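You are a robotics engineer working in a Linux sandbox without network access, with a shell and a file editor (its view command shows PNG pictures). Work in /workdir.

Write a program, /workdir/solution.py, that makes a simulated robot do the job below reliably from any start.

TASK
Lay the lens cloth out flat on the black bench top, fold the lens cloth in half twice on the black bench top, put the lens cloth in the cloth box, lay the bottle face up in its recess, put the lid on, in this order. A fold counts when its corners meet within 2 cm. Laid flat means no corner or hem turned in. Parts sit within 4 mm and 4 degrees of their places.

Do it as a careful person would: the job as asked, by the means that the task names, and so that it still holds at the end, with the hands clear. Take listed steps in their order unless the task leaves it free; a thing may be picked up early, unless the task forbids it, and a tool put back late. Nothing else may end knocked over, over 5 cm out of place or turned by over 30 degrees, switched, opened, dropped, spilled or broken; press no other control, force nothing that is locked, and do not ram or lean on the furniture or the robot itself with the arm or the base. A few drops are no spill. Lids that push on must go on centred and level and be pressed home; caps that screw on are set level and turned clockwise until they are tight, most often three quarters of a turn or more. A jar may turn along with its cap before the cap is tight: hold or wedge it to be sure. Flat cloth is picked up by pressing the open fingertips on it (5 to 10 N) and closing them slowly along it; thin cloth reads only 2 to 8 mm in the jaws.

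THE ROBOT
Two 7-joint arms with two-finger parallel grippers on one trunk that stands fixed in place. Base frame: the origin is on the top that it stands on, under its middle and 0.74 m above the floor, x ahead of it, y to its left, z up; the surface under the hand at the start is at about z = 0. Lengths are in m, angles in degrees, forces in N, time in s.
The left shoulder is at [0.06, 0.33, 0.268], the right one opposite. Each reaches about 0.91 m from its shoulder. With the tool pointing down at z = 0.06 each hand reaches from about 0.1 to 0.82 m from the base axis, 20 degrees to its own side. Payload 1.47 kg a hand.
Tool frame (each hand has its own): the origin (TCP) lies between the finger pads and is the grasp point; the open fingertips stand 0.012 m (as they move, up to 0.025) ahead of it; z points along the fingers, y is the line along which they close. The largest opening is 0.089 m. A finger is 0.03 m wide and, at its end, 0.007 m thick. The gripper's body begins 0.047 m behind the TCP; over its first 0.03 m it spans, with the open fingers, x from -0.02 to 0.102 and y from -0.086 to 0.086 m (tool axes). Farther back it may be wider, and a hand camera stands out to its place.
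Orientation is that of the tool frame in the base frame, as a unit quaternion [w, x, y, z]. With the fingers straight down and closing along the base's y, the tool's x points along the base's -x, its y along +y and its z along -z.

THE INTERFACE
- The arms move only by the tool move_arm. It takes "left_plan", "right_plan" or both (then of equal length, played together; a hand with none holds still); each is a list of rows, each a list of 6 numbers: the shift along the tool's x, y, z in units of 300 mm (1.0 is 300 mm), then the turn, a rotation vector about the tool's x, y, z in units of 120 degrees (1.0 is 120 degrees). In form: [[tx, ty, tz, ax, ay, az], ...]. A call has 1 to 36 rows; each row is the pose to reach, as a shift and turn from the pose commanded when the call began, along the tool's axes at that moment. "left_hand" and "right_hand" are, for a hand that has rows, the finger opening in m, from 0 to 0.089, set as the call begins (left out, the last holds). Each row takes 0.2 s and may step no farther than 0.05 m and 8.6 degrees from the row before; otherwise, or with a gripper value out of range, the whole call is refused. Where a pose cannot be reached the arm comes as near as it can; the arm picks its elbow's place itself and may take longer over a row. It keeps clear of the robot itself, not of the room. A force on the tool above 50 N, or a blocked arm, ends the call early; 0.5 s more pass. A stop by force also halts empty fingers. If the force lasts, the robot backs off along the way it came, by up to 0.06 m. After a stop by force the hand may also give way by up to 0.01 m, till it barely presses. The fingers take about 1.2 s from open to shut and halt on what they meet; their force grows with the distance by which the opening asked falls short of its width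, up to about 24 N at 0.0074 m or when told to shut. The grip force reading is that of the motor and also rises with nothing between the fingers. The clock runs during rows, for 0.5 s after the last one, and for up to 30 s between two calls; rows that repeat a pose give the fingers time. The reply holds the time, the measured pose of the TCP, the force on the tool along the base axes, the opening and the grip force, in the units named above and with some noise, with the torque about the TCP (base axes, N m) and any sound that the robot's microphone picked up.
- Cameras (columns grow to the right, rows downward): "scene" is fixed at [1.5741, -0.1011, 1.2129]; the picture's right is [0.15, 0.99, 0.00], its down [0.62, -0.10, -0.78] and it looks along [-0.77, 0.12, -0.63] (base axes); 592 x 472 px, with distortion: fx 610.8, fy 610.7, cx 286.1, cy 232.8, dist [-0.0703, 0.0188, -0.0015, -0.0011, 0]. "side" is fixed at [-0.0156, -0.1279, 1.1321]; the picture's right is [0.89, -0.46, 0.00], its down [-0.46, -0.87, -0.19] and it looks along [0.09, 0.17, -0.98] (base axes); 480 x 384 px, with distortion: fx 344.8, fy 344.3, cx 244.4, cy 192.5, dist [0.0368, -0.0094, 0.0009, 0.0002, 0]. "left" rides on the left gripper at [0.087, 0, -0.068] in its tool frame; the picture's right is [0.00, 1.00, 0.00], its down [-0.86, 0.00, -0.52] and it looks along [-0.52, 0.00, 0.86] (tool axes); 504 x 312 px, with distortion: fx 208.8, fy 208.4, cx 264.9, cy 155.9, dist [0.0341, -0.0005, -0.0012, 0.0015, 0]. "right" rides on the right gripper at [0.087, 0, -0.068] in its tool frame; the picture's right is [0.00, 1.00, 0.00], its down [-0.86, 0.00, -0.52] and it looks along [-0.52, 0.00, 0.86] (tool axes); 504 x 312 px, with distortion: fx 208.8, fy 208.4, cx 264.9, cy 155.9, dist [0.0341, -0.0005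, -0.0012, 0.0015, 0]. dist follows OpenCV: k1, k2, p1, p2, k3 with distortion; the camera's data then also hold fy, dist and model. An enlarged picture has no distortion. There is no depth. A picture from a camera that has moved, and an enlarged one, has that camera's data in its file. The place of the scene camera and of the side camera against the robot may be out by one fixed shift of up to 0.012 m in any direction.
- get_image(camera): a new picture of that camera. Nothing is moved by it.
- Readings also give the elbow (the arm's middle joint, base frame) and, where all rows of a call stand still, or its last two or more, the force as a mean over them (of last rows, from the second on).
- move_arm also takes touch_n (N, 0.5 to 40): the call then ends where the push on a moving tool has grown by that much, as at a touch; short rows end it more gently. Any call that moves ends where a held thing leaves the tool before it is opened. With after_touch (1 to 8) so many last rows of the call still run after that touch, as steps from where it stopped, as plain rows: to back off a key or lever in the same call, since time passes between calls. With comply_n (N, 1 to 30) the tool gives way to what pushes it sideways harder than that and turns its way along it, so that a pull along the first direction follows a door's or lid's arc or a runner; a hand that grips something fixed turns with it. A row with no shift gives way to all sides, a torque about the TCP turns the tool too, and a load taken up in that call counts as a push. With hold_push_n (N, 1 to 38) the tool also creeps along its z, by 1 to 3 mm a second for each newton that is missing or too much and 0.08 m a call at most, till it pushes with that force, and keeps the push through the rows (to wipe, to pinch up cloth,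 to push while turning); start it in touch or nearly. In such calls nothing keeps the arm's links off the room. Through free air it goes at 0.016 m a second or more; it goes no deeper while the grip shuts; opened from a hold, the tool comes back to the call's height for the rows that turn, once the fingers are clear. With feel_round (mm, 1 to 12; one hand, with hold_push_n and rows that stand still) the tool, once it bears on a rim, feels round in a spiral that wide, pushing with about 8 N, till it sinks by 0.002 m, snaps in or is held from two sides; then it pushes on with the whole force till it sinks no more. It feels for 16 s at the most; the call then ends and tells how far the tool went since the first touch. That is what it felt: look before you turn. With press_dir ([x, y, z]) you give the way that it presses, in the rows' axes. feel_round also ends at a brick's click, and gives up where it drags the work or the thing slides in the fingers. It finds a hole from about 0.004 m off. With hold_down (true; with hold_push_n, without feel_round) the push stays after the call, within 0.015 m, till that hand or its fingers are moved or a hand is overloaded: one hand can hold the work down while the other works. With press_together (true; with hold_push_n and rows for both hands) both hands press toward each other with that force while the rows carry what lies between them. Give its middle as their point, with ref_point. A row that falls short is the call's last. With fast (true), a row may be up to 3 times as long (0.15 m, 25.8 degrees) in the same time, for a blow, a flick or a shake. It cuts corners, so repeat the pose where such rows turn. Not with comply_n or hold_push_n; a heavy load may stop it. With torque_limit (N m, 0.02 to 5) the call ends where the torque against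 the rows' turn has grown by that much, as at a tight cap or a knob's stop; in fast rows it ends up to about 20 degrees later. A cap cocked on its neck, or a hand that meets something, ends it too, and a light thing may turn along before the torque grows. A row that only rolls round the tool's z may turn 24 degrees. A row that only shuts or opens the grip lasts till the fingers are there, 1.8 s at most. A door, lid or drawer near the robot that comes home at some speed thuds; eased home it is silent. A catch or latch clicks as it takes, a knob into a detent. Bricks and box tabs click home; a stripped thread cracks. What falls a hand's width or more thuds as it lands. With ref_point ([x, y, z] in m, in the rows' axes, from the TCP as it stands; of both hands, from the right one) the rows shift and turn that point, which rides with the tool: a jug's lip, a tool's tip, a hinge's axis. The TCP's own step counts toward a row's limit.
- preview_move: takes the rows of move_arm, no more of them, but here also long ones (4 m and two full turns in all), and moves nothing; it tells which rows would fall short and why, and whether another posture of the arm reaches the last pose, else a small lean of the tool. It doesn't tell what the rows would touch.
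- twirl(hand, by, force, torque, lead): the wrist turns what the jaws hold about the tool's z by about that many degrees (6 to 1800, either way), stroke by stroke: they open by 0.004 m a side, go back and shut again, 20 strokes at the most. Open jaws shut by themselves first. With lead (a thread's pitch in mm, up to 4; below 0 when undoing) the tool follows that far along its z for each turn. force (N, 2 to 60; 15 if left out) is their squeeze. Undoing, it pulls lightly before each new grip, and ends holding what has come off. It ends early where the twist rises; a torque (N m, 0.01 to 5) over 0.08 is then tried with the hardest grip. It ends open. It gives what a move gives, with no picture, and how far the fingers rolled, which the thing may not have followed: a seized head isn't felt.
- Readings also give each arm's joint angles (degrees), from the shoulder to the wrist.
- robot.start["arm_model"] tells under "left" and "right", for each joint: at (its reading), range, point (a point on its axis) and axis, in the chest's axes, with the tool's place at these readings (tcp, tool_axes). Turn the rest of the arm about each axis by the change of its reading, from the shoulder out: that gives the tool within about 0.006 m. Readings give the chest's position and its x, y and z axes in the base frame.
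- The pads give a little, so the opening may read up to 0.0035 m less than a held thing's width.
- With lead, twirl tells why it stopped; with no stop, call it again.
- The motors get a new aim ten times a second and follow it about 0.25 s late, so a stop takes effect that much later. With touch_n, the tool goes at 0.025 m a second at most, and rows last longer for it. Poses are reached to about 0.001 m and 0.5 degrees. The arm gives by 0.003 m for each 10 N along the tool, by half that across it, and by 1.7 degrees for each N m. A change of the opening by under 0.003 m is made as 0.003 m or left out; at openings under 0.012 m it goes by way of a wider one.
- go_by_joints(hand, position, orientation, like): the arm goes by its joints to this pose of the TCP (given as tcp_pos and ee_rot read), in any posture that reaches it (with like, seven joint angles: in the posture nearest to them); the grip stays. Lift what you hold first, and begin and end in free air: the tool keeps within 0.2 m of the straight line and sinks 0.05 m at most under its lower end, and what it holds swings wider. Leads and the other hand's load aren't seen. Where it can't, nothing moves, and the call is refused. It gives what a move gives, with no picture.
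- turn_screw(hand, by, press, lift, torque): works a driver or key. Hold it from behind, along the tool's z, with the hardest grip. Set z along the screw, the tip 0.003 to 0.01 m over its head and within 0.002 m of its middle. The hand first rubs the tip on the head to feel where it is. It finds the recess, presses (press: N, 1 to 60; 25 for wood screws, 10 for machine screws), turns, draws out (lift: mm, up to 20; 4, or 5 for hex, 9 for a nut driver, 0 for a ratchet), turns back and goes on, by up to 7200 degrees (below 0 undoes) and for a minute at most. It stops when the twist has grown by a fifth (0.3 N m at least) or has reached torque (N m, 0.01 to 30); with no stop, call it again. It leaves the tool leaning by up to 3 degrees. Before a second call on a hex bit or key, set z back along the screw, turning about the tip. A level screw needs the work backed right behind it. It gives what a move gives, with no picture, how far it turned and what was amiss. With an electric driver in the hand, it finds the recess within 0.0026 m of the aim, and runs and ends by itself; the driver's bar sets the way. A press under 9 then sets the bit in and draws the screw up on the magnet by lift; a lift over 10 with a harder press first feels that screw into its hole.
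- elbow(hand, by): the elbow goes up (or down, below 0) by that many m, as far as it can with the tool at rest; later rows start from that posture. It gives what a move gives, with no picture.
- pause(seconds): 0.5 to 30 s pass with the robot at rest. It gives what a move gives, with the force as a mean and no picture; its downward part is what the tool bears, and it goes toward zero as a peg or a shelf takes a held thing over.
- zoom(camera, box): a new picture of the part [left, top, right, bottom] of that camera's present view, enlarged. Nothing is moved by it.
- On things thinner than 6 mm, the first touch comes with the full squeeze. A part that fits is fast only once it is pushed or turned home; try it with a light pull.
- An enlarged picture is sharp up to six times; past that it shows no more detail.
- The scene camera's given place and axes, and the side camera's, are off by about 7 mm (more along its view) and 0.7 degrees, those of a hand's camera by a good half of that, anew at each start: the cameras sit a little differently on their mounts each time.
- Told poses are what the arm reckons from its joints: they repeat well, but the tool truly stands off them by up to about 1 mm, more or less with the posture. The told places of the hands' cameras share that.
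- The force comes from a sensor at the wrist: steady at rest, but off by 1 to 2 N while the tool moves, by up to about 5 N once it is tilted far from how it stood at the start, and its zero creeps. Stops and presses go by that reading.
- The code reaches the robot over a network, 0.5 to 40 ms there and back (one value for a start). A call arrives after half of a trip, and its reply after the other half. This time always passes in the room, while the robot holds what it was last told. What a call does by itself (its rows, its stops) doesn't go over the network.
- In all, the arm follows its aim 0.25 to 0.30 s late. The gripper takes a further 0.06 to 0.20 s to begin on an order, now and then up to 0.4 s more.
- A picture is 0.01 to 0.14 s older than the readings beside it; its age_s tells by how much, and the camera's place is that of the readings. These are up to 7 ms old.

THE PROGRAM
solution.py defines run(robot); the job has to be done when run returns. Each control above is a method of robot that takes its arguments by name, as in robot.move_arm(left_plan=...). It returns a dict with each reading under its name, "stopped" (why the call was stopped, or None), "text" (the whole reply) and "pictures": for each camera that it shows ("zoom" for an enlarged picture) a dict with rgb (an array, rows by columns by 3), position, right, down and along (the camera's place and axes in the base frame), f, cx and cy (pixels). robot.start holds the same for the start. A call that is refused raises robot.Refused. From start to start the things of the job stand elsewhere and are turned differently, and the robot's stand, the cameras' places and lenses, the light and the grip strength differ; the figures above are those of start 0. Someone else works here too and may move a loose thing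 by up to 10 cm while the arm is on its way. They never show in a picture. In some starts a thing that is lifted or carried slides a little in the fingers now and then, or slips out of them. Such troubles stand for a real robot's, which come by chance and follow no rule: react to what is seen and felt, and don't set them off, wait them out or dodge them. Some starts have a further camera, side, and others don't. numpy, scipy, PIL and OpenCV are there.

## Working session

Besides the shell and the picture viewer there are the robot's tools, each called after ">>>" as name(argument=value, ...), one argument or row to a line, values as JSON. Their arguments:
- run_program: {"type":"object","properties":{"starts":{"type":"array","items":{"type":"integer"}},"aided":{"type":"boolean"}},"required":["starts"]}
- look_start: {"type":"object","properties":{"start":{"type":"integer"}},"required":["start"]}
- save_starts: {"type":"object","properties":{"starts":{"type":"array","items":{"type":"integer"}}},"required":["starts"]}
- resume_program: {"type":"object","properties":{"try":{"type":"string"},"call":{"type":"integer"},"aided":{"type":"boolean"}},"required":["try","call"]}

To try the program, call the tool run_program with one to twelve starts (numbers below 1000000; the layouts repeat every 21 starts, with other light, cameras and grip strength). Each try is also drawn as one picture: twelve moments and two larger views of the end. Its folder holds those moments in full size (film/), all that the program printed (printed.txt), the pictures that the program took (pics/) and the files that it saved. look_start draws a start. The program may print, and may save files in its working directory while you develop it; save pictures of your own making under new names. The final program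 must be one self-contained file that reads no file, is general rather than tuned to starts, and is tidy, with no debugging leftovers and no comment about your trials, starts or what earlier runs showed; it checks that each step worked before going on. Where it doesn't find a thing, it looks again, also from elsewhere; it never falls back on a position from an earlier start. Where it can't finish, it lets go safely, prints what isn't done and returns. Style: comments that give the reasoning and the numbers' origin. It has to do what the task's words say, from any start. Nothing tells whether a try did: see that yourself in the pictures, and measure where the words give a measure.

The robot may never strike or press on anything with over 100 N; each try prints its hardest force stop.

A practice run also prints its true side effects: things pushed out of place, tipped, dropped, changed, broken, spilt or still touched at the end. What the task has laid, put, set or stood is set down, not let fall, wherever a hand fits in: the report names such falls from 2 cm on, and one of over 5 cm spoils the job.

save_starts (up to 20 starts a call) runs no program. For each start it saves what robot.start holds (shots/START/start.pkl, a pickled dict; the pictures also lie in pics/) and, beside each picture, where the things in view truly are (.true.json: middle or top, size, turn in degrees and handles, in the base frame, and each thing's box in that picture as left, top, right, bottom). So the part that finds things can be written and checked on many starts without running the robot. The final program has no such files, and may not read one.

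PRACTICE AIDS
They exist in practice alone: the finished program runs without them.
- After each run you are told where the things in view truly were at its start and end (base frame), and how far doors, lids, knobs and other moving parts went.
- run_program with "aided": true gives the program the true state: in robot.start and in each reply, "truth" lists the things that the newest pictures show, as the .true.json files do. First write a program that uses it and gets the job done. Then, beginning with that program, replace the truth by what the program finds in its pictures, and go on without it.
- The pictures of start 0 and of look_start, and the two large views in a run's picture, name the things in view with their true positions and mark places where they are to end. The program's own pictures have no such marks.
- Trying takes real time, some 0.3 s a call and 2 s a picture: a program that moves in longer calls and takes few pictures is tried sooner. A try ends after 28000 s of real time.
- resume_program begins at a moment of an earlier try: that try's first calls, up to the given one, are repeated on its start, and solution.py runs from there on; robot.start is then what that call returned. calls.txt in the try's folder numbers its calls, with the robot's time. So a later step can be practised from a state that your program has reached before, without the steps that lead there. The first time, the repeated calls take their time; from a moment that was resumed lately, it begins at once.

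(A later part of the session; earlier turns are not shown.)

```bash
cd /workdir && wc -l src/*.py && cat src/10_geometry.py src/20_arm.py
```

```text
   126 src/10_geometry.py
   405 src/20_arm.py
   323 src/30_sight.py
    77 src/40_cloth.py
   237 src/50_rigid.py
   560 src/60_job.py
   220 src/70_fold.py
    15 src/80_run.py
  1963 total
import copy
from collections import Counter, namedtuple
from contextlib import contextmanager, suppress
from itertools import islice, permutations, product

import cv2
import numpy as np
from scipy.ndimage import gaussian_filter1d, minimum_filter1d
from scipy.optimize import least_squares
from scipy.spatial.transform import Rotation as Rot

HANDS = ("left", "right")
SIDE = {"left": 1, "right": -1}
TIPS_DOWN = 0.026  # how far the ends of the shut fingers stand ahead of the TCP


class Trouble(Exception):
    """A step did not go as meant; the caller looks again and starts it anew."""


class Barred(Trouble):
    """An arm cannot go that way; it has touched nothing."""


class Slip(Trouble):
    """A held thing has left the fingers."""


class Unsafe(Exception):
    """Going on might do harm."""


# ----------------------------------------------------------------- geometry
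def unit(v):
    v = np.asarray(v, float)
    return v / max(np.linalg.norm(v), 1e-12)


def dist(a, b):
    return float(np.linalg.norm(np.subtract(a, b)))


def towards(deg):
    return np.array([np.cos(np.radians(deg)), np.sin(np.radians(deg))])


def bearing(v):
    return float(np.degrees(np.arctan2(v[1], v[0])))


def wrap(deg, period=360):
    return (deg + period / 2) % period - period / 2


def left_of(v):
    return np.array([-v[1], v[0]])


def other(hand):
    return "left" if hand == "right" else "right"


def pose(xy, z, yaw=0.0, lean=(0.0, 0.0)):
    """A hand pose [x, y, z, yaw, lean x, lean y]. The fingers point down, the camera
    (tool +x) stands out towards yaw, and the wrist leans by |lean| degrees along lean.
    Unlike quaternions these numbers can be blended without crossing the wrist's stop."""
    return np.array([xy[0], xy[1], z, yaw, lean[0], lean[1]], float)


def tilts(leans):
    """The rotation that makes an upright hand lean so; for one lean or an array of them."""
    return Rot.from_rotvec(leans @ np.array([[0, 1, 0], [-1, 0, 0]]), degrees=True)


def rotation(q):
    return tilts(q[4:]) * Rot.from_euler("xz", [180, q[3]], degrees=True)


def pose_of(position, rot):
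    up = -rot.apply([0, 0, 1])
    lean = unit(up[:2]) * np.degrees(np.arctan2(np.hypot(up[0], up[1]), up[2]))
    upright = tilts(-lean) * rot
    return np.r_[position, bearing(upright.apply([1, 0, 0])), lean]


def tip_pose(xy, z, yaw, lean=(0.0, 0.0)):
    """The pose that puts the ends of the shut fingers there."""
    q = pose(xy, z, yaw, lean)
    q[:3] -= rotation(q).apply([0, 0, TIPS_DOWN])
    return q


def raised(q, z):
    return np.r_[q[:2], z, q[3:]]


def shifted(q, by):
    return np.r_[q[:2] + by, q[2:]]


def moved(q, old, new):
    """The pose q, taken along with a thing from one frame (x, y, yaw) to another."""
    turn = new[2] - old[2]
    spin = np.c_[towards(turn), towards(turn + 90)]
    return np.r_[new[:2] + spin @ (q[:2] - old[:2]), q[2], q[3] + turn, spin @ q[4:]]


def outside(points, frame, length, width, rounding=0.0):
    """How far points lie outside a rectangle with that frame (x, y, yaw); below 0 inside."""
    local = np.abs((points - frame[:2]) @ np.c_[towards(frame[2]), towards(frame[2] + 90)])
    over = local - np.array([length, width]) / 2 + rounding
    return np.linalg.norm(np.maximum(over, 0), axis=1) + np.minimum(over.max(axis=1), 0) - rounding


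def corners_of(frame, length, width):
    along, across = towards(frame[2]) * length / 2, towards(frame[2] + 90) * width / 2
    return frame[:2] + np.array([along + across, -along + across, -along - across, along - across])


def apart(frame, size, other_frame, other_size):
    """How far the edge of one rectangle stays outside another."""
    ring = corners_of(frame, *size[:2])
    edge = np.vstack([np.linspace(ring[i - 1], ring[i], 15) for i in range(4)])
    return outside(edge, other_frame, *other_size[:2]).min()


# --------------------------------------------------------------------- arms
# The wall stands right behind the bench, whose back edge is at x = -0.18; the robot's
# pole stands on the origin.
WALL_X = -0.17
BENCH_FRONT = 0.515
POLE_RADIUS = 0.04
ARM_GAP = 0.012
COLUMN_BERTH = 0.2  # nearer to the other arm's column a hand gets caught under its shoulder
# The hand as balls (x, y, z, radius in the tool frame): fingers, linkage, body, wrist, camera.
HAND_BALLS = np.array([[0, 0, 0, .03], [0, .04, -.055, .035], [0, -.04, -.055, .035],
                       [0, 0, -.10, .058], [0, 0, -.17, .048], [0, 0, -.247, .052],
                       [.087, 0, -.068, .028]])
CAMERA = np.array([0.087, 0, -0.068])  # the hand camera in the tool frame, and its right, down, along
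CAMERA_AXES = np.array([[0, 1, 0], [-0.857, 0, -0.516], [-0.516, 0, 0.857]])
# How far the upper arm may lean back, in degrees. The first that clears the wall is used.
BACK_LIMITS = (28, 20, 40, 12, 4)
LEANS = np.array([(x, y) for x in range(-42, 43, 3) for y in range(-42, 43, 3) if np.hypot(x, y) <= 42], float)
PARK = {h: pose((0.42, 0.45 * SIDE[h]), 0.26) for h in HANDS}


def touch_height(q, opening):
    """The TCP's height at which the lowest corner of a fingertip meets the bench."""
    corners = [[x, y * (opening / 2 + 0.005), 0.026] for x in (-0.012, 0.012) for y in (-1, 1)]
    return -rotation(q).apply(corners)[:, 2].min()


def gap_between(a, b):
    """The least gap between two sets of balls."""
    return (np.linalg.norm(a[:, None, :3] - b[None, :, :3], axis=2) - a[:, None, 3] - b[None, :, 3]).min()


class Arm:
    """One arm's kinematics. The controller keeps the arms neither off the wall nor safely
    off each other, so every move is played through on this model first."""

    def __init__(self, hand, model, chest):
        self.hand = hand
        self.at = np.array(model["at"])
        self.limits = np.array(model["range"])
        self.points = np.array(model["point"]) + chest
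        self.axes = np.array([unit(a) for a in model["axis"]])
        self.tcp = np.array(model["tcp"]) + chest
        self.tool = np.array(model["tool_axes"]).T
        self.shoulder = self.points[0]
        self.upper = dist(self.points[3], self.points[1])
        self.fore = dist(self.points[4], self.points[3])
        self.hand_length = (self.tcp - self.points[5]) @ self.tool[:, 2]
        self.wrist_offset = dist(self.tcp - self.hand_length * self.tool[:, 2], self.points[5])
        # the elbow joint sits beside the upper arm's axis, by this angle
        self.elbow_skew = np.degrees(np.arctan2(dist(self.points[3], self.points[2]),
                                                dist(self.points[2], self.points[1])))

    def forward(self, joints):
        turns = Rot.from_rotvec(self.axes * np.radians(joints - self.at)[:, None]).as_matrix()
        rot, shift, points, axes = np.eye(3), np.zeros(3), [], []
        for point, axis, turn in zip(self.points, self.axes, turns):
            points.append(rot @ point + shift)
            axes.append(rot @ axis)
            shift = shift + rot @ (point - turn @ point)
            rot = rot @ turn
        return rot @ self.tcp + shift, rot @ self.tool, np.array(points), np.array(axes)

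    def follow(self, joints, q):
        """The joints after a short step to q: the controller takes the least joint motion."""
        goal = rotation(q).as_matrix()
        for _ in range(3):
            tcp, rot, points, axes = self.forward(joints)
            miss = np.r_[q[:3] - tcp, Rot.from_matrix(goal @ rot.T).as_rotvec()]
            jac = np.vstack([np.cross(axes, tcp - points).T, axes.T])
            joints = joints + np.degrees(jac.T @ np.linalg.solve(jac @ jac.T + 1e-5 * np.eye(6), miss))
        return joints

    def posture(self, q):
        """The joints for q with the elbow up and the wrist unwound."""
        joints = np.array([-SIDE[self.hand] * self.heading(q), -10, 0, 115, 0, 70, 0])
        tcp, rot = self.forward(joints)[:2]
        start, goal = pose_of(tcp, Rot.from_matrix(rot)), np.r_[q[:3], self.yaw_near(q, q[3]), q[4:]]
        start[3] = self.yaw_near(start, start[3])
        for t in np.linspace(0.2, 1, 5):
            joints = self.follow(joints, start + (goal - start) * t)
        return joints

    def balls(self, joints):
        """Column, upper arm, elbow housings, forearm and hand, as balls."""
        tcp, rot, points, axes = self.forward(joints)
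        top, elbow, wrist = points[2], points[3], points[4]
        arm = ([np.r_[self.shoulder - [0, 0, z], .07] for z in (0, .08, .16, .24)]
               + [np.r_[self.shoulder + (top - self.shoulder) * t, .06] for t in (.33, .67, 1)]
               + [np.r_[elbow + side * axes[3], .055] for side in (-.06, .06)]
               + [np.r_[elbow + (wrist - elbow) * t, .06] for t in (.2, .4, .6, .8, 1)])
        return np.vstack([arm, np.c_[tcp + HAND_BALLS[:, :3] @ rot.T, HAND_BALLS[:, 3]]])

    def room(self, joints):
        """The arm's gap to the wall and the pole, the hand's to the arm's own column, and the
        wrist's and the camera's to the bench."""
        balls = self.balls(joints)
        gaps = np.minimum(balls[:, 0] - WALL_X, np.hypot(balls[:, 0], balls[:, 1]) - POLE_RADIUS) - balls[:, 3]
        above = np.hypot(np.maximum(balls[-3:, 0] - BENCH_FRONT, 0), np.maximum(balls[-3:, 2], 0)) - balls[-3:, 3]
        return min(gaps.min(), gap_between(balls[:4], balls[-len(HAND_BALLS):]), above.min())

    def heading(self, xy):
        return bearing(np.asarray(xy)[:2] - self.shoulder[:2])

    def radius(self, xy):
        return dist(np.asarray(xy)[:2], self.shoulder[:2])

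    def yaw_near(self, xy, yaw, period=360):
        """The wrist is at mid-range with the camera pointing away from the shoulder."""
        return self.heading(xy) + wrap(yaw - self.heading(xy), period)

    def strain(self, tcp, leans, back_limit=BACK_LIMITS[0]):
        """How far the arm is from an easy posture with each of these leans (0: easy): it must
        be neither stretched, nor folded shut (the elbow's stop is at a span of 0.134), nor
        lean far back, unless it faces sideways, where the wall is not behind it."""
        up = tilts(leans).apply([0, 0, 1])
        flange = tcp + self.hand_length * up - self.shoulder
        out = flange * [1, 1, 0]
        across = out - np.sum(up * out, axis=1)[:, None] * up
        wrist = flange - self.wrist_offset * across / np.linalg.norm(across, axis=1)[:, None]
        span = np.linalg.norm(wrist, axis=1)
        ahead = np.sum(wrist * out, axis=1) / np.linalg.norm(out, axis=1)
        opening = np.arccos(np.clip((self.upper ** 2 + span ** 2 - self.fore ** 2) / (2 * self.upper * span), -1, 1))
        back = np.degrees(np.arctan2(wrist[:, 2], ahead) + opening) - 90 + self.elbow_skew
        back -= 0.5 * np.maximum(np.abs(np.degrees(np.arctan2(out[:, 1], out[:, 0]))) - 40, 0)
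        return (np.maximum(span - (self.upper + self.fore - 0.022), 0) + np.maximum(0.146 - span, 0)
                + np.maximum(back - back_limit, 0) * 0.005)

    def eased(self, q, back_limit=BACK_LIMITS[0]):
        """q with the least further lean, to or from the shoulder, that makes it an easy pose."""
        extra = np.array(sorted(np.arange(-50, 50.5, 0.5), key=abs))
        leans = q[4:] + extra[:, None] * towards(self.heading(q))
        return np.r_[q[:4], leans[np.argmin(self.strain(q[:3], leans, back_limit))]]


class Arms:
    """Checked motion of both arms."""

    def __init__(self, robot):
        self.robot = robot
        self.now = robot.start
        chest = np.array(robot.start["chest position"])
        self.arm = {h: Arm(h, robot.start["arm_model"][h], chest) for h in HANDS}
        self.things = {}  # {thing: frame} of what the hands must keep clear of
        self.shut = dict.fromkeys(HANDS, False)
        self.rehearsing = False
        self.knocks = 0

    def can(self, action, *args):
        """Whether all moves of that action are free. It is played on the model alone."""
        before = self.now, self.rehearsing
        self.rehearsing = True
        try:
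            action(*args)
            return True
        except Trouble:
            return False
        finally:
            self.now, self.rehearsing = before

    @contextmanager
    def working_on(self, *things):
        """Lets the hands come close to these things."""
        frames = {thing: self.things.pop(thing) for thing in things}
        try:
            yield frames
        finally:
            self.things.update(frames)

    def _imagine(self, joints):
        self.now = dict(self.now)
        for h, angles in joints.items():
            tcp, rot = self.arm[h].forward(angles)[:2]
            self.now.update({h + "_tcp_pos": tcp, h + "_joint angles": angles,
                             h + "_ee_rot": np.roll(Rot.from_matrix(rot).as_quat(), 1)})

    def frame(self, hand):
        w, x, y, z = self.now[hand + "_ee_rot"]
        return np.array(self.now[hand + "_tcp_pos"]), Rot.from_quat([x, y, z, w])

    def at(self, hand):
        q = pose_of(*self.frame(hand))
        q[3] = self.arm[hand].yaw_near(q, q[3])
        return q

    def joints(self, hand):
        return np.array(self.now[hand + "_joint angles"], float)

    def opening(self, hand):
        return self.now[hand + "_gripper_width"]

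    def _rows(self, ways, step, turn, back_limit):
        """Poses, one per row, along the straight ways of one or both hands, in step."""
        fine = {h: [self.at(h)] for h in ways}
        for leg in zip(*ways.values()):
            goals = {h: np.r_[q[:3], self.arm[h].yaw_near(q, q[3]), q[4:]] for h, q in zip(ways, leg)}
            starts = {h: fine[h][-1] for h in ways}
            count = max(max(dist(goals[h][:3], starts[h][:3]) / step, dist(goals[h][3:], starts[h][3:]) / turn)
                        for h in ways)
            count = max(1, int(np.ceil(count)))
            for h in ways:
                fine[h] += [starts[h] + (goals[h] - starts[h]) * (i + 1) / count for i in range(count)]
        if back_limit is None:
            return {h: fine[h][1:] for h in ways}
        fine = {h: fine[h][:1] + [self.arm[h].eased(q, back_limit) for q in fine[h][1:]] for h in ways}
        rows = {h: [] for h in ways}
        for i in range(1, len(next(iter(fine.values())))):
            parts = max(1, int(np.ceil(max(dist(fine[h][i][3:], fine[h][i - 1][3:]) for h in ways) / turn - 1e-6)))
            for h in ways:
                rows[h] += [fine[h][i - 1] + (fine[h][i] - fine[h][i - 1]) * (k + 1) / parts for k in range(parts)]
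        return rows

    def gap(self, joints):
        """The gap between the arms with these joints; an arm that is not named stays as it is."""
        return gap_between(*(self.arm[h].balls(joints[h] if h in joints else self.joints(h)) for h in HANDS))

    def room(self, hand, joints):
        """The arm's gap to all that stands about."""
        balls = self.arm[hand].balls(joints)[-len(HAND_BALLS):]
        gaps = [np.hypot(np.maximum(outside(balls[:, :2], frame, *thing.size[:2]), 0),
                         np.maximum(balls[:, 2] - thing.size[2], 0)) - balls[:, 3] for thing, frame in self.things.items()]
        return np.r_[(self.arm[hand].room(joints), *gaps)].min()

    def _objection(self, course):
        """What speaks against this course ({hand: joints} for each moment), or None. A move out
        of a tight place is fine as long as it makes nothing worse."""
        slack = 0 if self.rehearsing else 1  # a rehearsal is stricter, since the arms follow the model only roughly
        least_gap = min(ARM_GAP + 0.004 * (1 - slack), self.gap({}) - 0.002)
        least_room = {h: min(0.004 * (1 - slack), self.room(h, self.joints(h)) - 0.003) for h in HANDS}
        for joints in course:
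            for h, angles in joints.items():
                arm = self.arm[h]
                if (angles < arm.limits[:, 0] - 3 * slack).any() or (angles > arm.limits[:, 1] + 3 * slack).any():
                    return f"the {h} arm cannot reach that way"
                if self.room(h, angles) < least_room[h]:
                    return f"the {h} arm has no room that way"
            if self.gap(joints) < least_gap:
                return "the arms would meet"
        return None

    def _course(self, rows):
        joints = {h: self.joints(h) for h in rows}
        for row in zip(*rows.values()):
            joints = {h: self.arm[h].follow(joints[h], q) for h, q in zip(rows, row)}
            yield joints

    def _halt(self, reason):
        """An unasked stop is a mishap; several mean that the room is not as it is thought to be."""
        self.knocks += 1
        raise (Trouble if self.knocks < 4 else Unsafe)(reason)

    def _play(self, rows, options, patience=2):
        plans = {}
        for h in rows:
            origin, rot = self.frame(h)
            plans[h + "_plan"] = [[*(rot.inv().apply(q[:3] - origin) / 0.3),
                                   *((rot.inv() * rotation(q)).as_rotvec(degrees=True) / 120)] for q in rows[h]]
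        try:
            self.now = self.robot.move_arm(**plans, **options)
        except self.robot.Refused as refusal:
            raise Barred(str(refusal)) from None
        stopped = self.now["stopped"]
        if stopped and "held thing" in stopped:
            if self.shut["left" if "left hand" in stopped else "right"] or not patience:
                raise Slip(stopped)
            # Open fingers that spring back from the bench are taken for a loss: the move goes on.
            misses = [np.abs(np.array(rows[h]) - self.at(h)) @ [1, 1, 1, .005, .005, .005] for h in rows]
            return self._play({h: r[np.argmin(sum(misses)):] for h, r in rows.items()}, options, patience - 1)
        if stopped and "as much as was asked" not in stopped:
            self._halt(stopped)
        if not stopped and "out of reach" in self.now["text"]:
            for h in rows:
                if dist(self.at(h)[:3], rows[h][-1][:3]) > 0.008:
                    raise Barred(f"the {h} hand fell short of its goal")
        return bool(stopped)

    def move(self, ways, grip=None, step=0.045, fast=False, exact=False, rest=0, **options):
        """Moves the hands through their waypoints ({hand: pose or list of poses}).
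        exact: no lean is added to spare the arm. rest: so many further rows stand still at the
        end. Returns whether a touch that was asked for ended the move."""
        ways = {h: np.atleast_2d(way) for h, way in ways.items()}
        # a row may step 0.05 m and 8.6 degrees, a fast row three times that
        step, turn = (0.10, 20) if fast else (step, 7.5)
        for back_limit in (None,) if exact else BACK_LIMITS:
            rows = self._rows(ways, step, turn, back_limit)
            course = list(self._course(rows))
            objection = self._objection(course)
            if objection is None:
                break
        else:
            raise Barred(objection)
        if self.rehearsing:
            self._imagine(course[-1])
            return False
        rows = {h: r + r[-1:] * rest for h, r in rows.items()}
        if fast:
            options["fast"] = True
        if grip is not None:
            options.update({h + "_hand": grip for h in ways})
            self.shut.update(dict.fromkeys(ways, grip == 0))
        for first in range(0, len(next(iter(rows.values()))), 36):
            if self._play({h: r[first:first + 36] for h, r in rows.items()}, options):
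                return True
        return False

    def grip(self, hands, opening, **options):
        self.move({h: self.at(h) for h in hands}, grip=opening, exact=True, **options)

    def rise(self, hands, z, **options):
        if any(self.at(h)[2] < z - 0.003 for h in hands):
            self.move({h: raised(self.at(h), max(z, self.at(h)[2])) for h in hands}, **options)

    def hop(self, hand, q):
        """Takes a free hand to q by its joints. That swings it round its shoulder, and undoes the
        drift of elbow and wrist that straight moves bring. If the direct way is barred, it goes by
        way of a pose farther out."""
        self.rise([hand], 0.10, fast=True)
        arm, goal = self.arm[hand], self.arm[hand].posture(q)
        detours = [pose(arm.shoulder[:2] + 0.36 * towards(heading), z, heading)
                   for heading in sorted((-65, -35, 0, 35, 65), key=lambda h: abs(h - arm.heading(q))) for z in (0.16, 0.3)]
        objection, refusals = None, 0
        for way in [[]] + [[detour] for detour in detours]:
            stops = [self.joints(hand)] + [arm.posture(via) for via in way] + [goal]
            course = np.vstack([np.linspace(a, b, 2 + int(np.abs(b - a).max() / 8))[1:] for a, b in zip(stops, stops[1:])])
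            if min(arm.forward(joints)[0][2] for joints in course) < min(q[2], 0.10) - 0.015:
                continue
            objection = self._objection({hand: joints} for joints in course)
            if objection is None:
                objection = self._by_joints(hand, way + [q], stops[1:])
                if objection is None:
                    return
                refusals += 1
                if refusals == 2:
                    break
        raise Barred(objection or f"the {hand} hand would sweep the bench")

    def _by_joints(self, hand, way, postures):
        """Returns the controller's objection, if it has one."""
        if self.rehearsing:
            return self._imagine({hand: postures[-1]})
        for q, joints in zip(way, postures):
            x, y, z, w = rotation(q).as_quat()
            try:
                self.now = self.robot.go_by_joints(hand=hand, position=list(q[:3]), orientation=[w, x, y, z], like=list(joints))
            except self.robot.Refused as refusal:
                return str(refusal)
            if self.now["stopped"]:
                self._halt(self.now["stopped"])
        return None

    def elbow_up(self, hand):
        """Where the upper arm has drifted back towards the wall, brings it upright with the hand at rest.
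        That goes by the joints, in steps of 20 degrees, in which the hand strays by a few mm only."""
        arm, q, joints = self.arm[hand], self.at(hand), self.joints(hand)
        if joints[1] > -20 or abs(joints[2]) < 10:
            return
        if abs(joints[2]) > 80:
            raise Trouble(f"the {hand} elbow would go round the wrong way")
        stops = np.linspace(joints, arm.posture(q), 2 + int(abs(joints[2]) / 20))[1:]
        stops = [arm.follow(angles, q) for angles in stops]
        if self._objection({hand: angles} for angles in stops) is None and self._by_joints(hand, [q] * len(stops), stops):
            self.now = self.robot.elbow(hand=hand, by=0.1)  # the controller's own way, which does a part of it

    def park(self, *hands):
        for hand in hands:
            if dist(self.at(hand)[:3], PARK[hand][:3]) > 0.02:
                self.hop(hand, PARK[hand])

    def suits(self, hand, q, margin=0.008):
        """Whether that pose is easy for the arm and leaves it room."""
        arm = self.arm[hand]
        if arm.strain(q[:3], q[None, 4:])[0] > 0 or abs(wrap(q[3] - arm.heading(q))) > 150:
            return False
        if self.arm[other(hand)].radius(q) < COLUMN_BERTH:
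            return False
        joints = arm.posture(q)
        return self.room(hand, joints) > margin and self.gap({hand: joints}) > ARM_GAP + margin

    def _cheapest(self, hand, poses, costs):
        easy = np.flatnonzero(self.arm[hand].strain(poses[:, :3], poses[:, 4:]) == 0)
        for i in easy[np.argsort(costs[easy])][:300]:
            if self.suits(hand, poses[i]):
                return poses[i]
        raise Barred(f"the {hand} hand has no room at {np.round(poses[:, :2].mean(axis=0), 2)}")

    def grasp_pose(self, hand, xy, yaw):
        """A pose with the fingertips on the bench at xy. If the hand has to lean, it does so mainly
        about the line of closing, so that both fingertips stay at one height."""
        poses = np.array([tip_pose(xy, -0.003, self.arm[hand].yaw_near(xy, yaw), lean) for lean in LEANS])
        return self._cheapest(hand, poses, np.hypot(LEANS @ towards(yaw), 4 * LEANS @ towards(yaw + 90)))

    def view_pose(self, hand, xy, height, yaws):
        """A pose whose camera, at that height, looks steeply down at xy. The fingers fill the
        picture's lower part, so xy is put 9 degrees above its middle: 22 off the tool's axis."""
        poses, costs = [], []
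        leans = LEANS[(LEANS % 6 == 0).all(axis=1)]
        for rank, yaw in enumerate(yaws):
            rots = tilts(leans) * rotation(pose(xy, 0, yaw))
            rays = rots.apply([-np.sin(np.radians(22)), 0, np.cos(np.radians(22))])
            tcps = np.r_[xy, 0] + rays * height / rays[:, 2:] - rots.apply(CAMERA)
            slant = np.degrees(np.arccos(-rays[:, 2]))
            poses.append(np.c_[tcps, np.full(len(leans), yaw), leans][slant < 55])
            costs.append((slant + 0.7 * np.linalg.norm(leans, axis=1) + 4 * rank)[slant < 55])
        return self._cheapest(hand, np.vstack(poses), np.concatenate(costs))
```

```bash
cd /workdir && cat src/30_sight.py src/40_cloth.py
```

```text
# -------------------------------------------------------------------- sight
# The colour tests compare channels with each other, so they hold in any light.
def is_yellow(r, g, b):
    return (np.minimum(r, g) - b > 0.3 * np.maximum(r, g) + 6) & (g > 0.68 * r) & (g < 1.25 * r)


def is_blue(r, g, b):
    return (b - r > 0.24 * b + 5) & (b > 1.02 * g) & (g > r)


def is_green(r, g, b):
    return (g - r > 0.14 * g + 6) & (g > 1.03 * b)


class View:
    """An undistorted picture and the place it was taken from."""

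    def __init__(self, picture, cast=1.0):
        self.rgb = cv2.GaussianBlur((picture["rgb"] / cast).astype(np.float32), (0, 0), 0.8)
        self.position = np.array(picture["position"])
        self.axes = np.array([picture["right"], picture["down"], picture["along"]])
        self.f, self.middle = picture["f"], np.array([picture["cx"], picture["cy"]])
        # where a thing's outline is not its own: along the frame, and at the fingers
        self.blind = np.ones(self.rgb.shape[:2], np.uint8)
        self.blind[3:-3, 3:-3] = 0

    def remounted(self, error):
        """This view with the camera shifted and turned (m, rad, along its own axes)."""
        view = copy.copy(self)
        view.position = self.position + error[:3] @ self.axes
        view.axes = Rot.from_rotvec(error[3:]).as_matrix().T @ self.axes
        return view

    def pixels(self, points):
        rays = (np.asarray(points) - self.position) @ self.axes.T
        return self.middle + self.f * rays[..., :2] / np.maximum(rays[..., 2:], 1e-3)

    def on_plane(self, pixels, z):
        rays = np.c_[(pixels - self.middle) / self.f, np.ones(len(pixels))] @ self.axes
        return self.position[:2] + rays[:, :2] * (z - self.position[2]) / np.minimum(rays[:, 2:], -0.05)

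    def colours(self, pixels):
        pixels = pixels.astype(np.float32)
        return cv2.remap(self.rgb, pixels[..., 0], pixels[..., 1], cv2.INTER_LINEAR, borderMode=cv2.BORDER_REPLICATE)

    def sample(self, frame, along, across, z):
        """The colours, as (r, g, b), on a grid of points given in a thing's frame."""
        u, v = np.meshgrid(along, across, indexing="ij")
        xy = frame[:2] + u[..., None] * towards(frame[2]) + v[..., None] * towards(frame[2] + 90)
        return np.moveaxis(self.colours(self.pixels(np.dstack([xy, np.full(u.shape, z)]))), 2, 0)

    def patches(self, colour, z, least):
        """The patches of that colour with at least that area at the height z, largest first, as
        (area, outline in pixels, which of these pixels are truly the patch's edge)."""
        mask = colour(*np.moveaxis(self.rgb, 2, 0)).astype(np.uint8)
        found = []
        for contour in cv2.findContours(mask, cv2.RETR_EXTERNAL, cv2.CHAIN_APPROX_NONE)[0]:
            edge = contour[:, 0]
            area = cv2.contourArea(self.on_plane(edge, z).astype(np.float32))
            if area >= least and len(edge) >= 12:
                found.append((area, self._sharpened(edge), self.blind[edge[:, 1], edge[:, 0]] == 0))
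        return sorted(found, key=lambda patch: -patch[0])

    def _sharpened(self, edge):
        """Moves each pixel of an outline across it, to where the colour changes fastest."""
        normals = (np.roll(edge, -3, axis=0) - np.roll(edge, 3, axis=0))[:, ::-1] * [1, -1]
        normals = normals / np.maximum(np.linalg.norm(normals, axis=1, keepdims=True), 1)
        steps = np.arange(-3, 3.1, 0.5)
        profiles = self.colours(edge[:, None] + steps[:, None] * normals[:, None])
        weights = np.sum(np.diff(profiles, axis=1) ** 2, axis=2) ** 2 + 1e-6
        return edge + normals * (weights @ (steps[1:] - 0.25) / weights.sum(axis=1))[:, None]


Sight = namedtuple("Sight", "frame lift edge")
FEW_PIXELS = 70  # across a patch that is too small to be measured


class Thing:
    """A rigid thing. It is found by a coloured part that is an upright rectangular block.
    A frame is (x, y, yaw), with yaw along the length."""
    name = colour = length = width = bottom = top = None
    size = None      # length, width and height of the whole thing
    rounding = 0.0
    seat = (0.0, 0, 0.0)
    close_up = 0.35  # the camera's height for a measurement

    def misses(self, view, edge, frame, lift=0.0):
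        """By how much the rays through these edge pixels miss the block's outline."""
        return np.min([outside(view.on_plane(edge, z + lift), frame, self.length, self.width, self.rounding)
                       for z in np.linspace(self.bottom, self.top, 3)], axis=0)

    def _fit(self, view, edge, lift):
        """Fits x, y, yaw and lift; the lift shows in how large the block looks, if it fills enough pixels."""
        held = 0.04 if np.ptp(edge, axis=0).max() > FEW_PIXELS else 2.0
        middle, _, yaw = cv2.minAreaRect(view.on_plane(edge, self.top + lift).astype(np.float32))
        bounds = [-np.inf] * 3 + [-0.025], [np.inf] * 3 + [0.085]
        fits = []
        for turn in (0, 90):
            x = np.r_[middle, yaw + turn, lift]
            for scale in (0.05 * self.width, 0.015 * self.width):
                fit = least_squares(lambda x: np.r_[self.misses(view, edge, x[:3], x[3]), held * (x[3] - lift)], x,
                                    loss="cauchy", f_scale=scale, x_scale=[0.001, 0.001, 0.5, 0.002], bounds=bounds)
                x = fit.x
            fits.append(fit)
        return min(fits, key=lambda f: f.cost)

    def spot(self, view, lift=0.0):
        """A sight of the thing, or None if the view does not show it. It is expected to stand
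        that much above the bench."""
        full = self.length * self.width
        for area, edge, true in view.patches(self.colour, self.top + lift, 0.35 * full):
            # a block's outline is convex: dents in it come from glare, or from things in front
            hull = cv2.convexHull(edge.astype(np.float32))
            true = true & [cv2.pointPolygonTest(hull, tuple(pixel), True) < 3 for pixel in edge]
            if area < 2 * full and true.mean() > 0.3:
                edge = edge[true][::1 + true.sum() // 300]
                fit = self._fit(view, edge, lift)
                if np.mean(np.abs(fit.fun) < 0.04 * self.width + 0.002) > 0.65:
                    frame = self.recognise(view, fit.x[:3], fit.x[3])
                    if frame is not None:
                        return Sight(frame, fit.x[3], edge)
        return None

    def glimpse(self, view):
        """Where in a wide view the thing may be, as (frame, lift). A patch of its colour that is too
        small to be told is worth a closer look as well."""
        seen = self.spot(view)
        if seen is not None:
            return seen[:2]
        full = self.length * self.width
        for area, edge, _ in view.patches(self.colour, self.top, 0.25 * full):
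            middle = view.on_plane(edge, self.top).mean(axis=0)
            if area < 2.5 * full and np.ptp(edge, axis=0).max() < FEW_PIXELS and WALL_X < middle[0] < BENCH_FRONT:
                return np.r_[middle, 0], 0.0
        return None, 0.0

    def recognise(self, view, block, lift):
        """The thing's frame, given its block's, or None if that block is something else."""
        raise NotImplementedError


# The kit's sizes are as measured on it.
class Box(Thing):
    """Its yaw points from the bottle's end, which holds dark foam, to the cloth's end."""
    name, colour = "box", staticmethod(is_blue)
    length, width, bottom, top, rounding = 0.28, 0.21, 0.0, 0.05, 0.005
    size = (0.28, 0.21, 0.05)

    def recognise(self, view, block, lift):
        for frame in (block, block + [0, 0, 180]):
            r, g, b = view.sample(frame, np.linspace(-0.11, -0.08, 5), [-0.08, -0.07, 0.07, 0.08], 0.02)
            if np.mean(~is_blue(r, g, b) & ~is_yellow(r, g, b)) > 0.5:
                return np.r_[frame[:2], wrap(frame[2])]
        return None


class Lid(Thing):
    """A plate on a low lip, with a dark knob in its middle."""
    name, colour = "lid", staticmethod(is_blue)
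    length, width, bottom, top = 0.284, 0.214, 0.008, 0.012
    size = (0.284, 0.214, 0.012)
    # It is held by the knob: that is so thick, the fingertips stay so high, and the hand may be so turned.
    thickness, tips_at, turns = 0.034, 0.015, (0, 90, 180, 270)
    # Its seat: so far along the box, so turned against it, and so high (the box's height less the lip).
    seat = (0.0, 0, 0.042)
    seated_within = 0.002  # with one side of its lip on the box's rim it stands 4 mm high
    spare_in_box = 0.02
    slack = 0.035  # so far from the bench's middle, and 5 degrees askew for each cm of that, it can set out for the box

    def recognise(self, view, block, lift):
        knob = is_blue(*view.sample(block, [-0.004, 0.004], [-0.004, 0.004], 0.034 + lift))
        plate = is_blue(*view.sample(block, [-0.1, -0.08, 0.08, 0.1], [-0.07, 0.07], self.top + lift))
        return block if knob.mean() < 0.5 and plate.mean() > 0.7 else None


class Bottle(Thing):
    """Found by its green label. Its yaw points to the cap."""
    name, colour = "bottle", staticmethod(is_green)
    length, width, bottom, top = 0.050, 0.022, 0.028, 0.028
    size = (0.108, 0.034, 0.028)
    thickness, tips_at, turns = 0.034, 0.008, (0, 180)
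    seat = (-0.100, 90, 0.004)
    seated_within = 0.004  # with one end on the foam it stands 7 mm high
    spare_in_box = 0.007   # the box's walls leave the fingers no more
    slack = 0.08
    close_up = 0.24
    label_offset = 0.016  # from the label's middle to the bottle's

    def recognise(self, view, block, lift):
        z = self.top + lift
        rim = view.sample(block, [-0.031, 0.031], [-0.006, 0.006], z)
        if np.median(rim[0]) < 1.3 * view.sample(block, [-0.022, 0.022], [-0.009, 0.009], z)[0].mean():
            return None  # no white body round it

        def cap_ahead(frame):
            # The label reads towards the cap, and its lower line is the longer one. Also the
            # cap is darker than the bench.
            ends = np.r_[np.linspace(-0.02, -0.013, 8), np.linspace(0.013, 0.02, 8)]
            line = view.sample(frame, ends, np.linspace(-0.006, -0.002, 5), z)[0].mean()
            cap = view.sample(frame, np.linspace(0.048, 0.064, 5), np.linspace(-0.008, 0.008, 5), 0.02 + lift).mean()
            return np.log(line + 1) - 0.3 * np.log(cap + 1)

        frame = max((block, block + [0, 0, 180]), key=cap_ahead)
        return np.r_[frame[:2] + self.label_offset * towards(frame[2]), wrap(frame[2])]


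BOX, LID, BOTTLE = Box(), Lid(), Bottle()
COMPARTMENT = 0.038  # how far along the box the middle of the cloth's compartment lies
# Where the hands look when they search; each view shows some 0.3 m round its place.
SEARCH = {"left": [(0.3, 0.36), (0.3, 0.05), (0.25, 0.58), (0.15, 0.1)],
          "right": [(0.3, -0.36), (0.17, -0.13), (0.17, -0.54), (0.35, 0.0)]}


class Eyes:
    """Takes pictures with the hands' cameras and corrects for how these truly sit."""

    def __init__(self, arms):
        self.arms = arms
        self.lens = {h: arms.robot.get_image(camera=h)["pictures"][h] for h in HANDS}
        self.cast = {h: self._cast(self.lens[h]["rgb"]) for h in HANDS}
        self.error = {h: np.zeros(6) for h in HANDS}

    @staticmethod
    def _cast(rgb):
        """The camera's colour cast, from the bench top, which is the commonest dark grey."""
        pixels = rgb.reshape(-1, 3).astype(float)
        light = pixels.max(axis=1)
        grey = np.median(pixels[(light > 35) & (light < 130) & (np.ptp(pixels, axis=1) < 0.25 * light)], axis=0)
        return grey / grey.mean() * [1.015, 1, 0.985]  # the bench itself is slightly bluish

    def snap(self, hand, point=None, radius=None):
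        """A picture, enlarged to the ball of that radius round the point if one is given."""
        lens = self.lens[hand]
        size = np.array(lens["rgb"].shape[1::-1])
        tcp, rot = self.arms.frame(hand)
        box = np.r_[0, 0, size]
        if point is not None:
            ray = CAMERA_AXES @ (rot.inv().apply(point - tcp) - CAMERA)
            middle = np.clip([lens["cx"], lens["cy"]] + lens["f"] * ray[:2] / ray[2], 0, size)
            half = max(lens["f"] * radius / ray[2], 20)
            box = np.r_[np.maximum(middle - half, 0), np.minimum(middle + half, size)]
        picture = self.arms.robot.zoom(camera=hand, box=[int(v) for v in box])["pictures"]["zoom"]
        view = View(picture, self.cast[hand]).remounted(self.error[hand])
        gap = self.arms.opening(hand) / 2
        tip = 0.028 - 0.28 * gap  # the fingers draw back as they open
        for side in (-1, 1):
            corners = [[x, side * (gap + y), z] for x in (-0.019, 0.019)
                       for y, z in ((-0.004, tip), (0.012, tip), (-0.004, -0.04), (0.04, -0.04))]
            hull = cv2.convexHull(view.pixels(tcp + rot.apply(corners)).astype(np.int32))
            cv2.fillConvexPoly(view.blind, hull, 1)
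        return view

    def look(self, hand, xy, height, radius, *yaws):
        """Brings the hand's camera over xy, with one of these yaws if any are given, and takes a picture."""
        arms = self.arms
        yaws = yaws or arms.arm[hand].heading(xy) + np.array([0, -45, 45, -90, 90])

        def approach(higher):
            q = arms.view_pose(hand, xy, height + higher, yaws)
            if dist(arms.at(hand), q) > 0.01:
                arms.hop(hand, q)

        for higher in (0, 0.07, 0.14, 0.21):
            with suppress(Barred):  # the controller may object where the model does not
                if arms.can(approach, higher):
                    approach(higher)
                    break
        else:
            approach(0)
        if arms.opening(hand) < 0.085:
            arms.grip([hand], 0.089)
        return None if arms.rehearsing else self.snap(hand, np.r_[xy, 0], radius)

    def find(self, hand, thing, guess=None, lift=0.0):
        """A sight of the thing from close by. Where it is not at the guess, the hand looks over
        its part of the bench from several places."""
        for place in [None] + SEARCH[hand]:
            try:
                if place is not None:
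                    guess, lift = thing.glimpse(self.look(hand, np.array(place), 0.42, 0.3))
                for _ in range(3 if guess is not None else 0):
                    # Turned sideways the hand can look straight down, so that the box does not show under its lid.
                    yaws = self.arms.arm[hand].heading(guess) + np.array([-90, 90]) if lift > 0.03 else []
                    seen = thing.spot(self.look(hand, guess[:2], thing.close_up + lift, 0.55 * thing.length + 0.06, *yaws), lift)
                    if seen is None:
                        break
                    if dist(seen.frame[:2], guess[:2]) < 0.03:
                        return seen
                    guess, lift = seen[:2]
            except Trouble as trouble:
                print(f"looking for the {thing.name}: {trouble}")
        raise Trouble(f"the {thing.name} is not to be seen")

    def calibrate(self, hand, thing, frame):
        """Each camera sits some 4 mm and half a degree off its told place. A thing of known size,
        seen from three sides, shows by how much: only the true mount makes the views agree."""
        heading = np.clip(self.arms.arm[hand].heading(frame), -30, 30)
        self.error[hand] = np.zeros(6)
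        sights = []
        for turn, height in ((-75, 0.35), (0, 0.30), (75, 0.35)):
            view = self.look(hand, frame[:2], height, 0.21, heading + turn)
            seen = thing.spot(view)
            if seen is None:
                raise Trouble(f"the {thing.name} was not seen from all sides")
            sights.append((view, seen.edge))

        def misses(x):
            return np.concatenate([thing.misses(view.remounted(x[:6]), edge, x[6:]) for view, edge in sights])

        def costs(x, scale):
            # stray pixels saturate; all edges together count as 30 readings good to 0.5 mm
            edges = scale * np.arctan(misses(x) / scale)
            return np.r_[edges / 0.0005 * np.sqrt(30 / len(edges)), x[:3] / [0.004, 0.004, 0.008], x[3:6] / np.radians(0.4)]

        x = np.r_[np.zeros(6), frame]
        for scale in (0.015, 0.004, 0.001):
            x = least_squares(costs, x, args=(scale,), x_scale=[.001] * 3 + [.003] * 3 + [.001, .001, .5]).x
        if np.mean(np.abs(misses(x)) < 0.002) < 0.8:
            raise Trouble(f"the views of the {thing.name} disagree")
        self.error[hand] = x[:6]
        return x[6:]


# -------------------------------------------------------------------- cloth
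CLOTH = 0.315  # the length of a hem


class Outline:
    """The cloth's outline on the bench, anticlockwise, with a point for each millimetre.
    Folds inside it hardly show, so all judgements go by the outline alone."""

    def __init__(self, view, z=0.002):
        patches = view.patches(is_yellow, z, 0.0006)
        if not patches:
            raise Trouble("the cloth is not in view")
        self.area, edge, true = patches[0]
        self.eye = view.position
        ring = view.on_plane(edge, z)
        if cv2.contourArea(ring.astype(np.float32), True) < 0:
            ring, true = ring[::-1], true[::-1]
        ring = gaussian_filter1d(ring, 1, axis=0, mode="wrap")
        way = np.r_[0, np.cumsum(np.linalg.norm(np.roll(ring, -1, axis=0) - ring, axis=1))][:-1]
        marks = np.arange(0, way[-1], 0.001)
        self.points = np.c_[np.interp(marks, way, ring[:, 0]), np.interp(marks, way, ring[:, 1])]
        self.true = np.interp(marks, way, true) > 0.5
        self.middle = (self.points.min(axis=0) + self.points.max(axis=0)) / 2
        self.share = self.area / CLOTH ** 2

    def bends(self, reach=25):
        """For each point the inner angle and its bisector, judged over so many mm to each side."""
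        back, on = (np.roll(self.points, k, axis=0) - self.points for k in (reach, -reach))
        onward = np.degrees(np.arctan2(on[:, 1], on[:, 0]))
        angles = (np.degrees(np.arctan2(back[:, 1], back[:, 0])) - onward) % 360
        return angles, wrap(onward + angles / 2)

    def tip(self, index):
        angles, inward = self.bends()
        return Tip(self.points[index], inward[index], angles[index])

    def nearest(self, xy):
        return self.points[np.argmin(np.linalg.norm(self.points - xy, axis=1))]

    def farthest(self, direction, near):
        """The tip that reaches farthest that way within 4 cm of near; on a plain edge, the nearest point."""
        away = np.linalg.norm(self.points - near, axis=1)
        return self.tip(int(np.argmax(self.points @ towards(direction) - 0.25 * away - (away > 0.04) - ~self.true)))

    def tips(self, widest=135):
        """The outline's tips, in order."""
        angles = self.bends()[0]
        sharpest = minimum_filter1d(angles, 61, mode="wrap")
        return [self.tip(i) for i in np.flatnonzero((angles == sharpest) & (angles < widest) & self.true)]

    def fit(self, length, width):
        """How well the outline fits a piece of about that size. Old creases shorten the cloth and skew it
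        a little, so each of the four sides is fitted by itself, starting from the best rectangle."""
        middle, (a, b), yaw = cv2.minAreaRect(self.points.astype(np.float32))
        on_bench = self.true & (self.points[:, 0] < BENCH_FRONT - 0.004)
        if (~on_bench).sum() > 100:  # a part hangs over the edge
            middle = (self.points[:, 0].min() + width / 2, middle[1])
        edge = self.points[on_bench if on_bench.sum() > 100 else slice(None)][::3]
        frame = least_squares(lambda f: outside(edge, f, length, width), np.r_[middle, yaw + 90 * (a < b)],
                              loss="soft_l1", f_scale=0.003, x_scale=[.001, .001, .5]).x
        rectangle = corners_of(frame, length, width)

        def misses(corners):
            return np.max([(a - edge) @ left_of(unit(b - a)) for a, b in zip(corners, np.roll(corners, -1, axis=0))], axis=0)

        corners = least_squares(lambda x: np.r_[misses(x.reshape(4, 2)), 0.3 * (x - rectangle.ravel())], rectangle.ravel(),
                                loss="cauchy", f_scale=0.002, x_scale=0.001).x.reshape(4, 2)
        sides = np.linalg.norm(corners - np.roll(corners, -1, axis=0), axis=1)
        return Fit(frame, corners, np.abs(misses(corners)).max(), np.array([dist(self.nearest(c), c) for c in corners]),
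                   sides - [length, width, length, width])


Tip = namedtuple("Tip", "xy inward angle")
# stray: how far the outline leaves the sides; gaps: how far it stays from each corner; excess: by how much each side is too long
Fit = namedtuple("Fit", "frame corners stray gaps excess")
```

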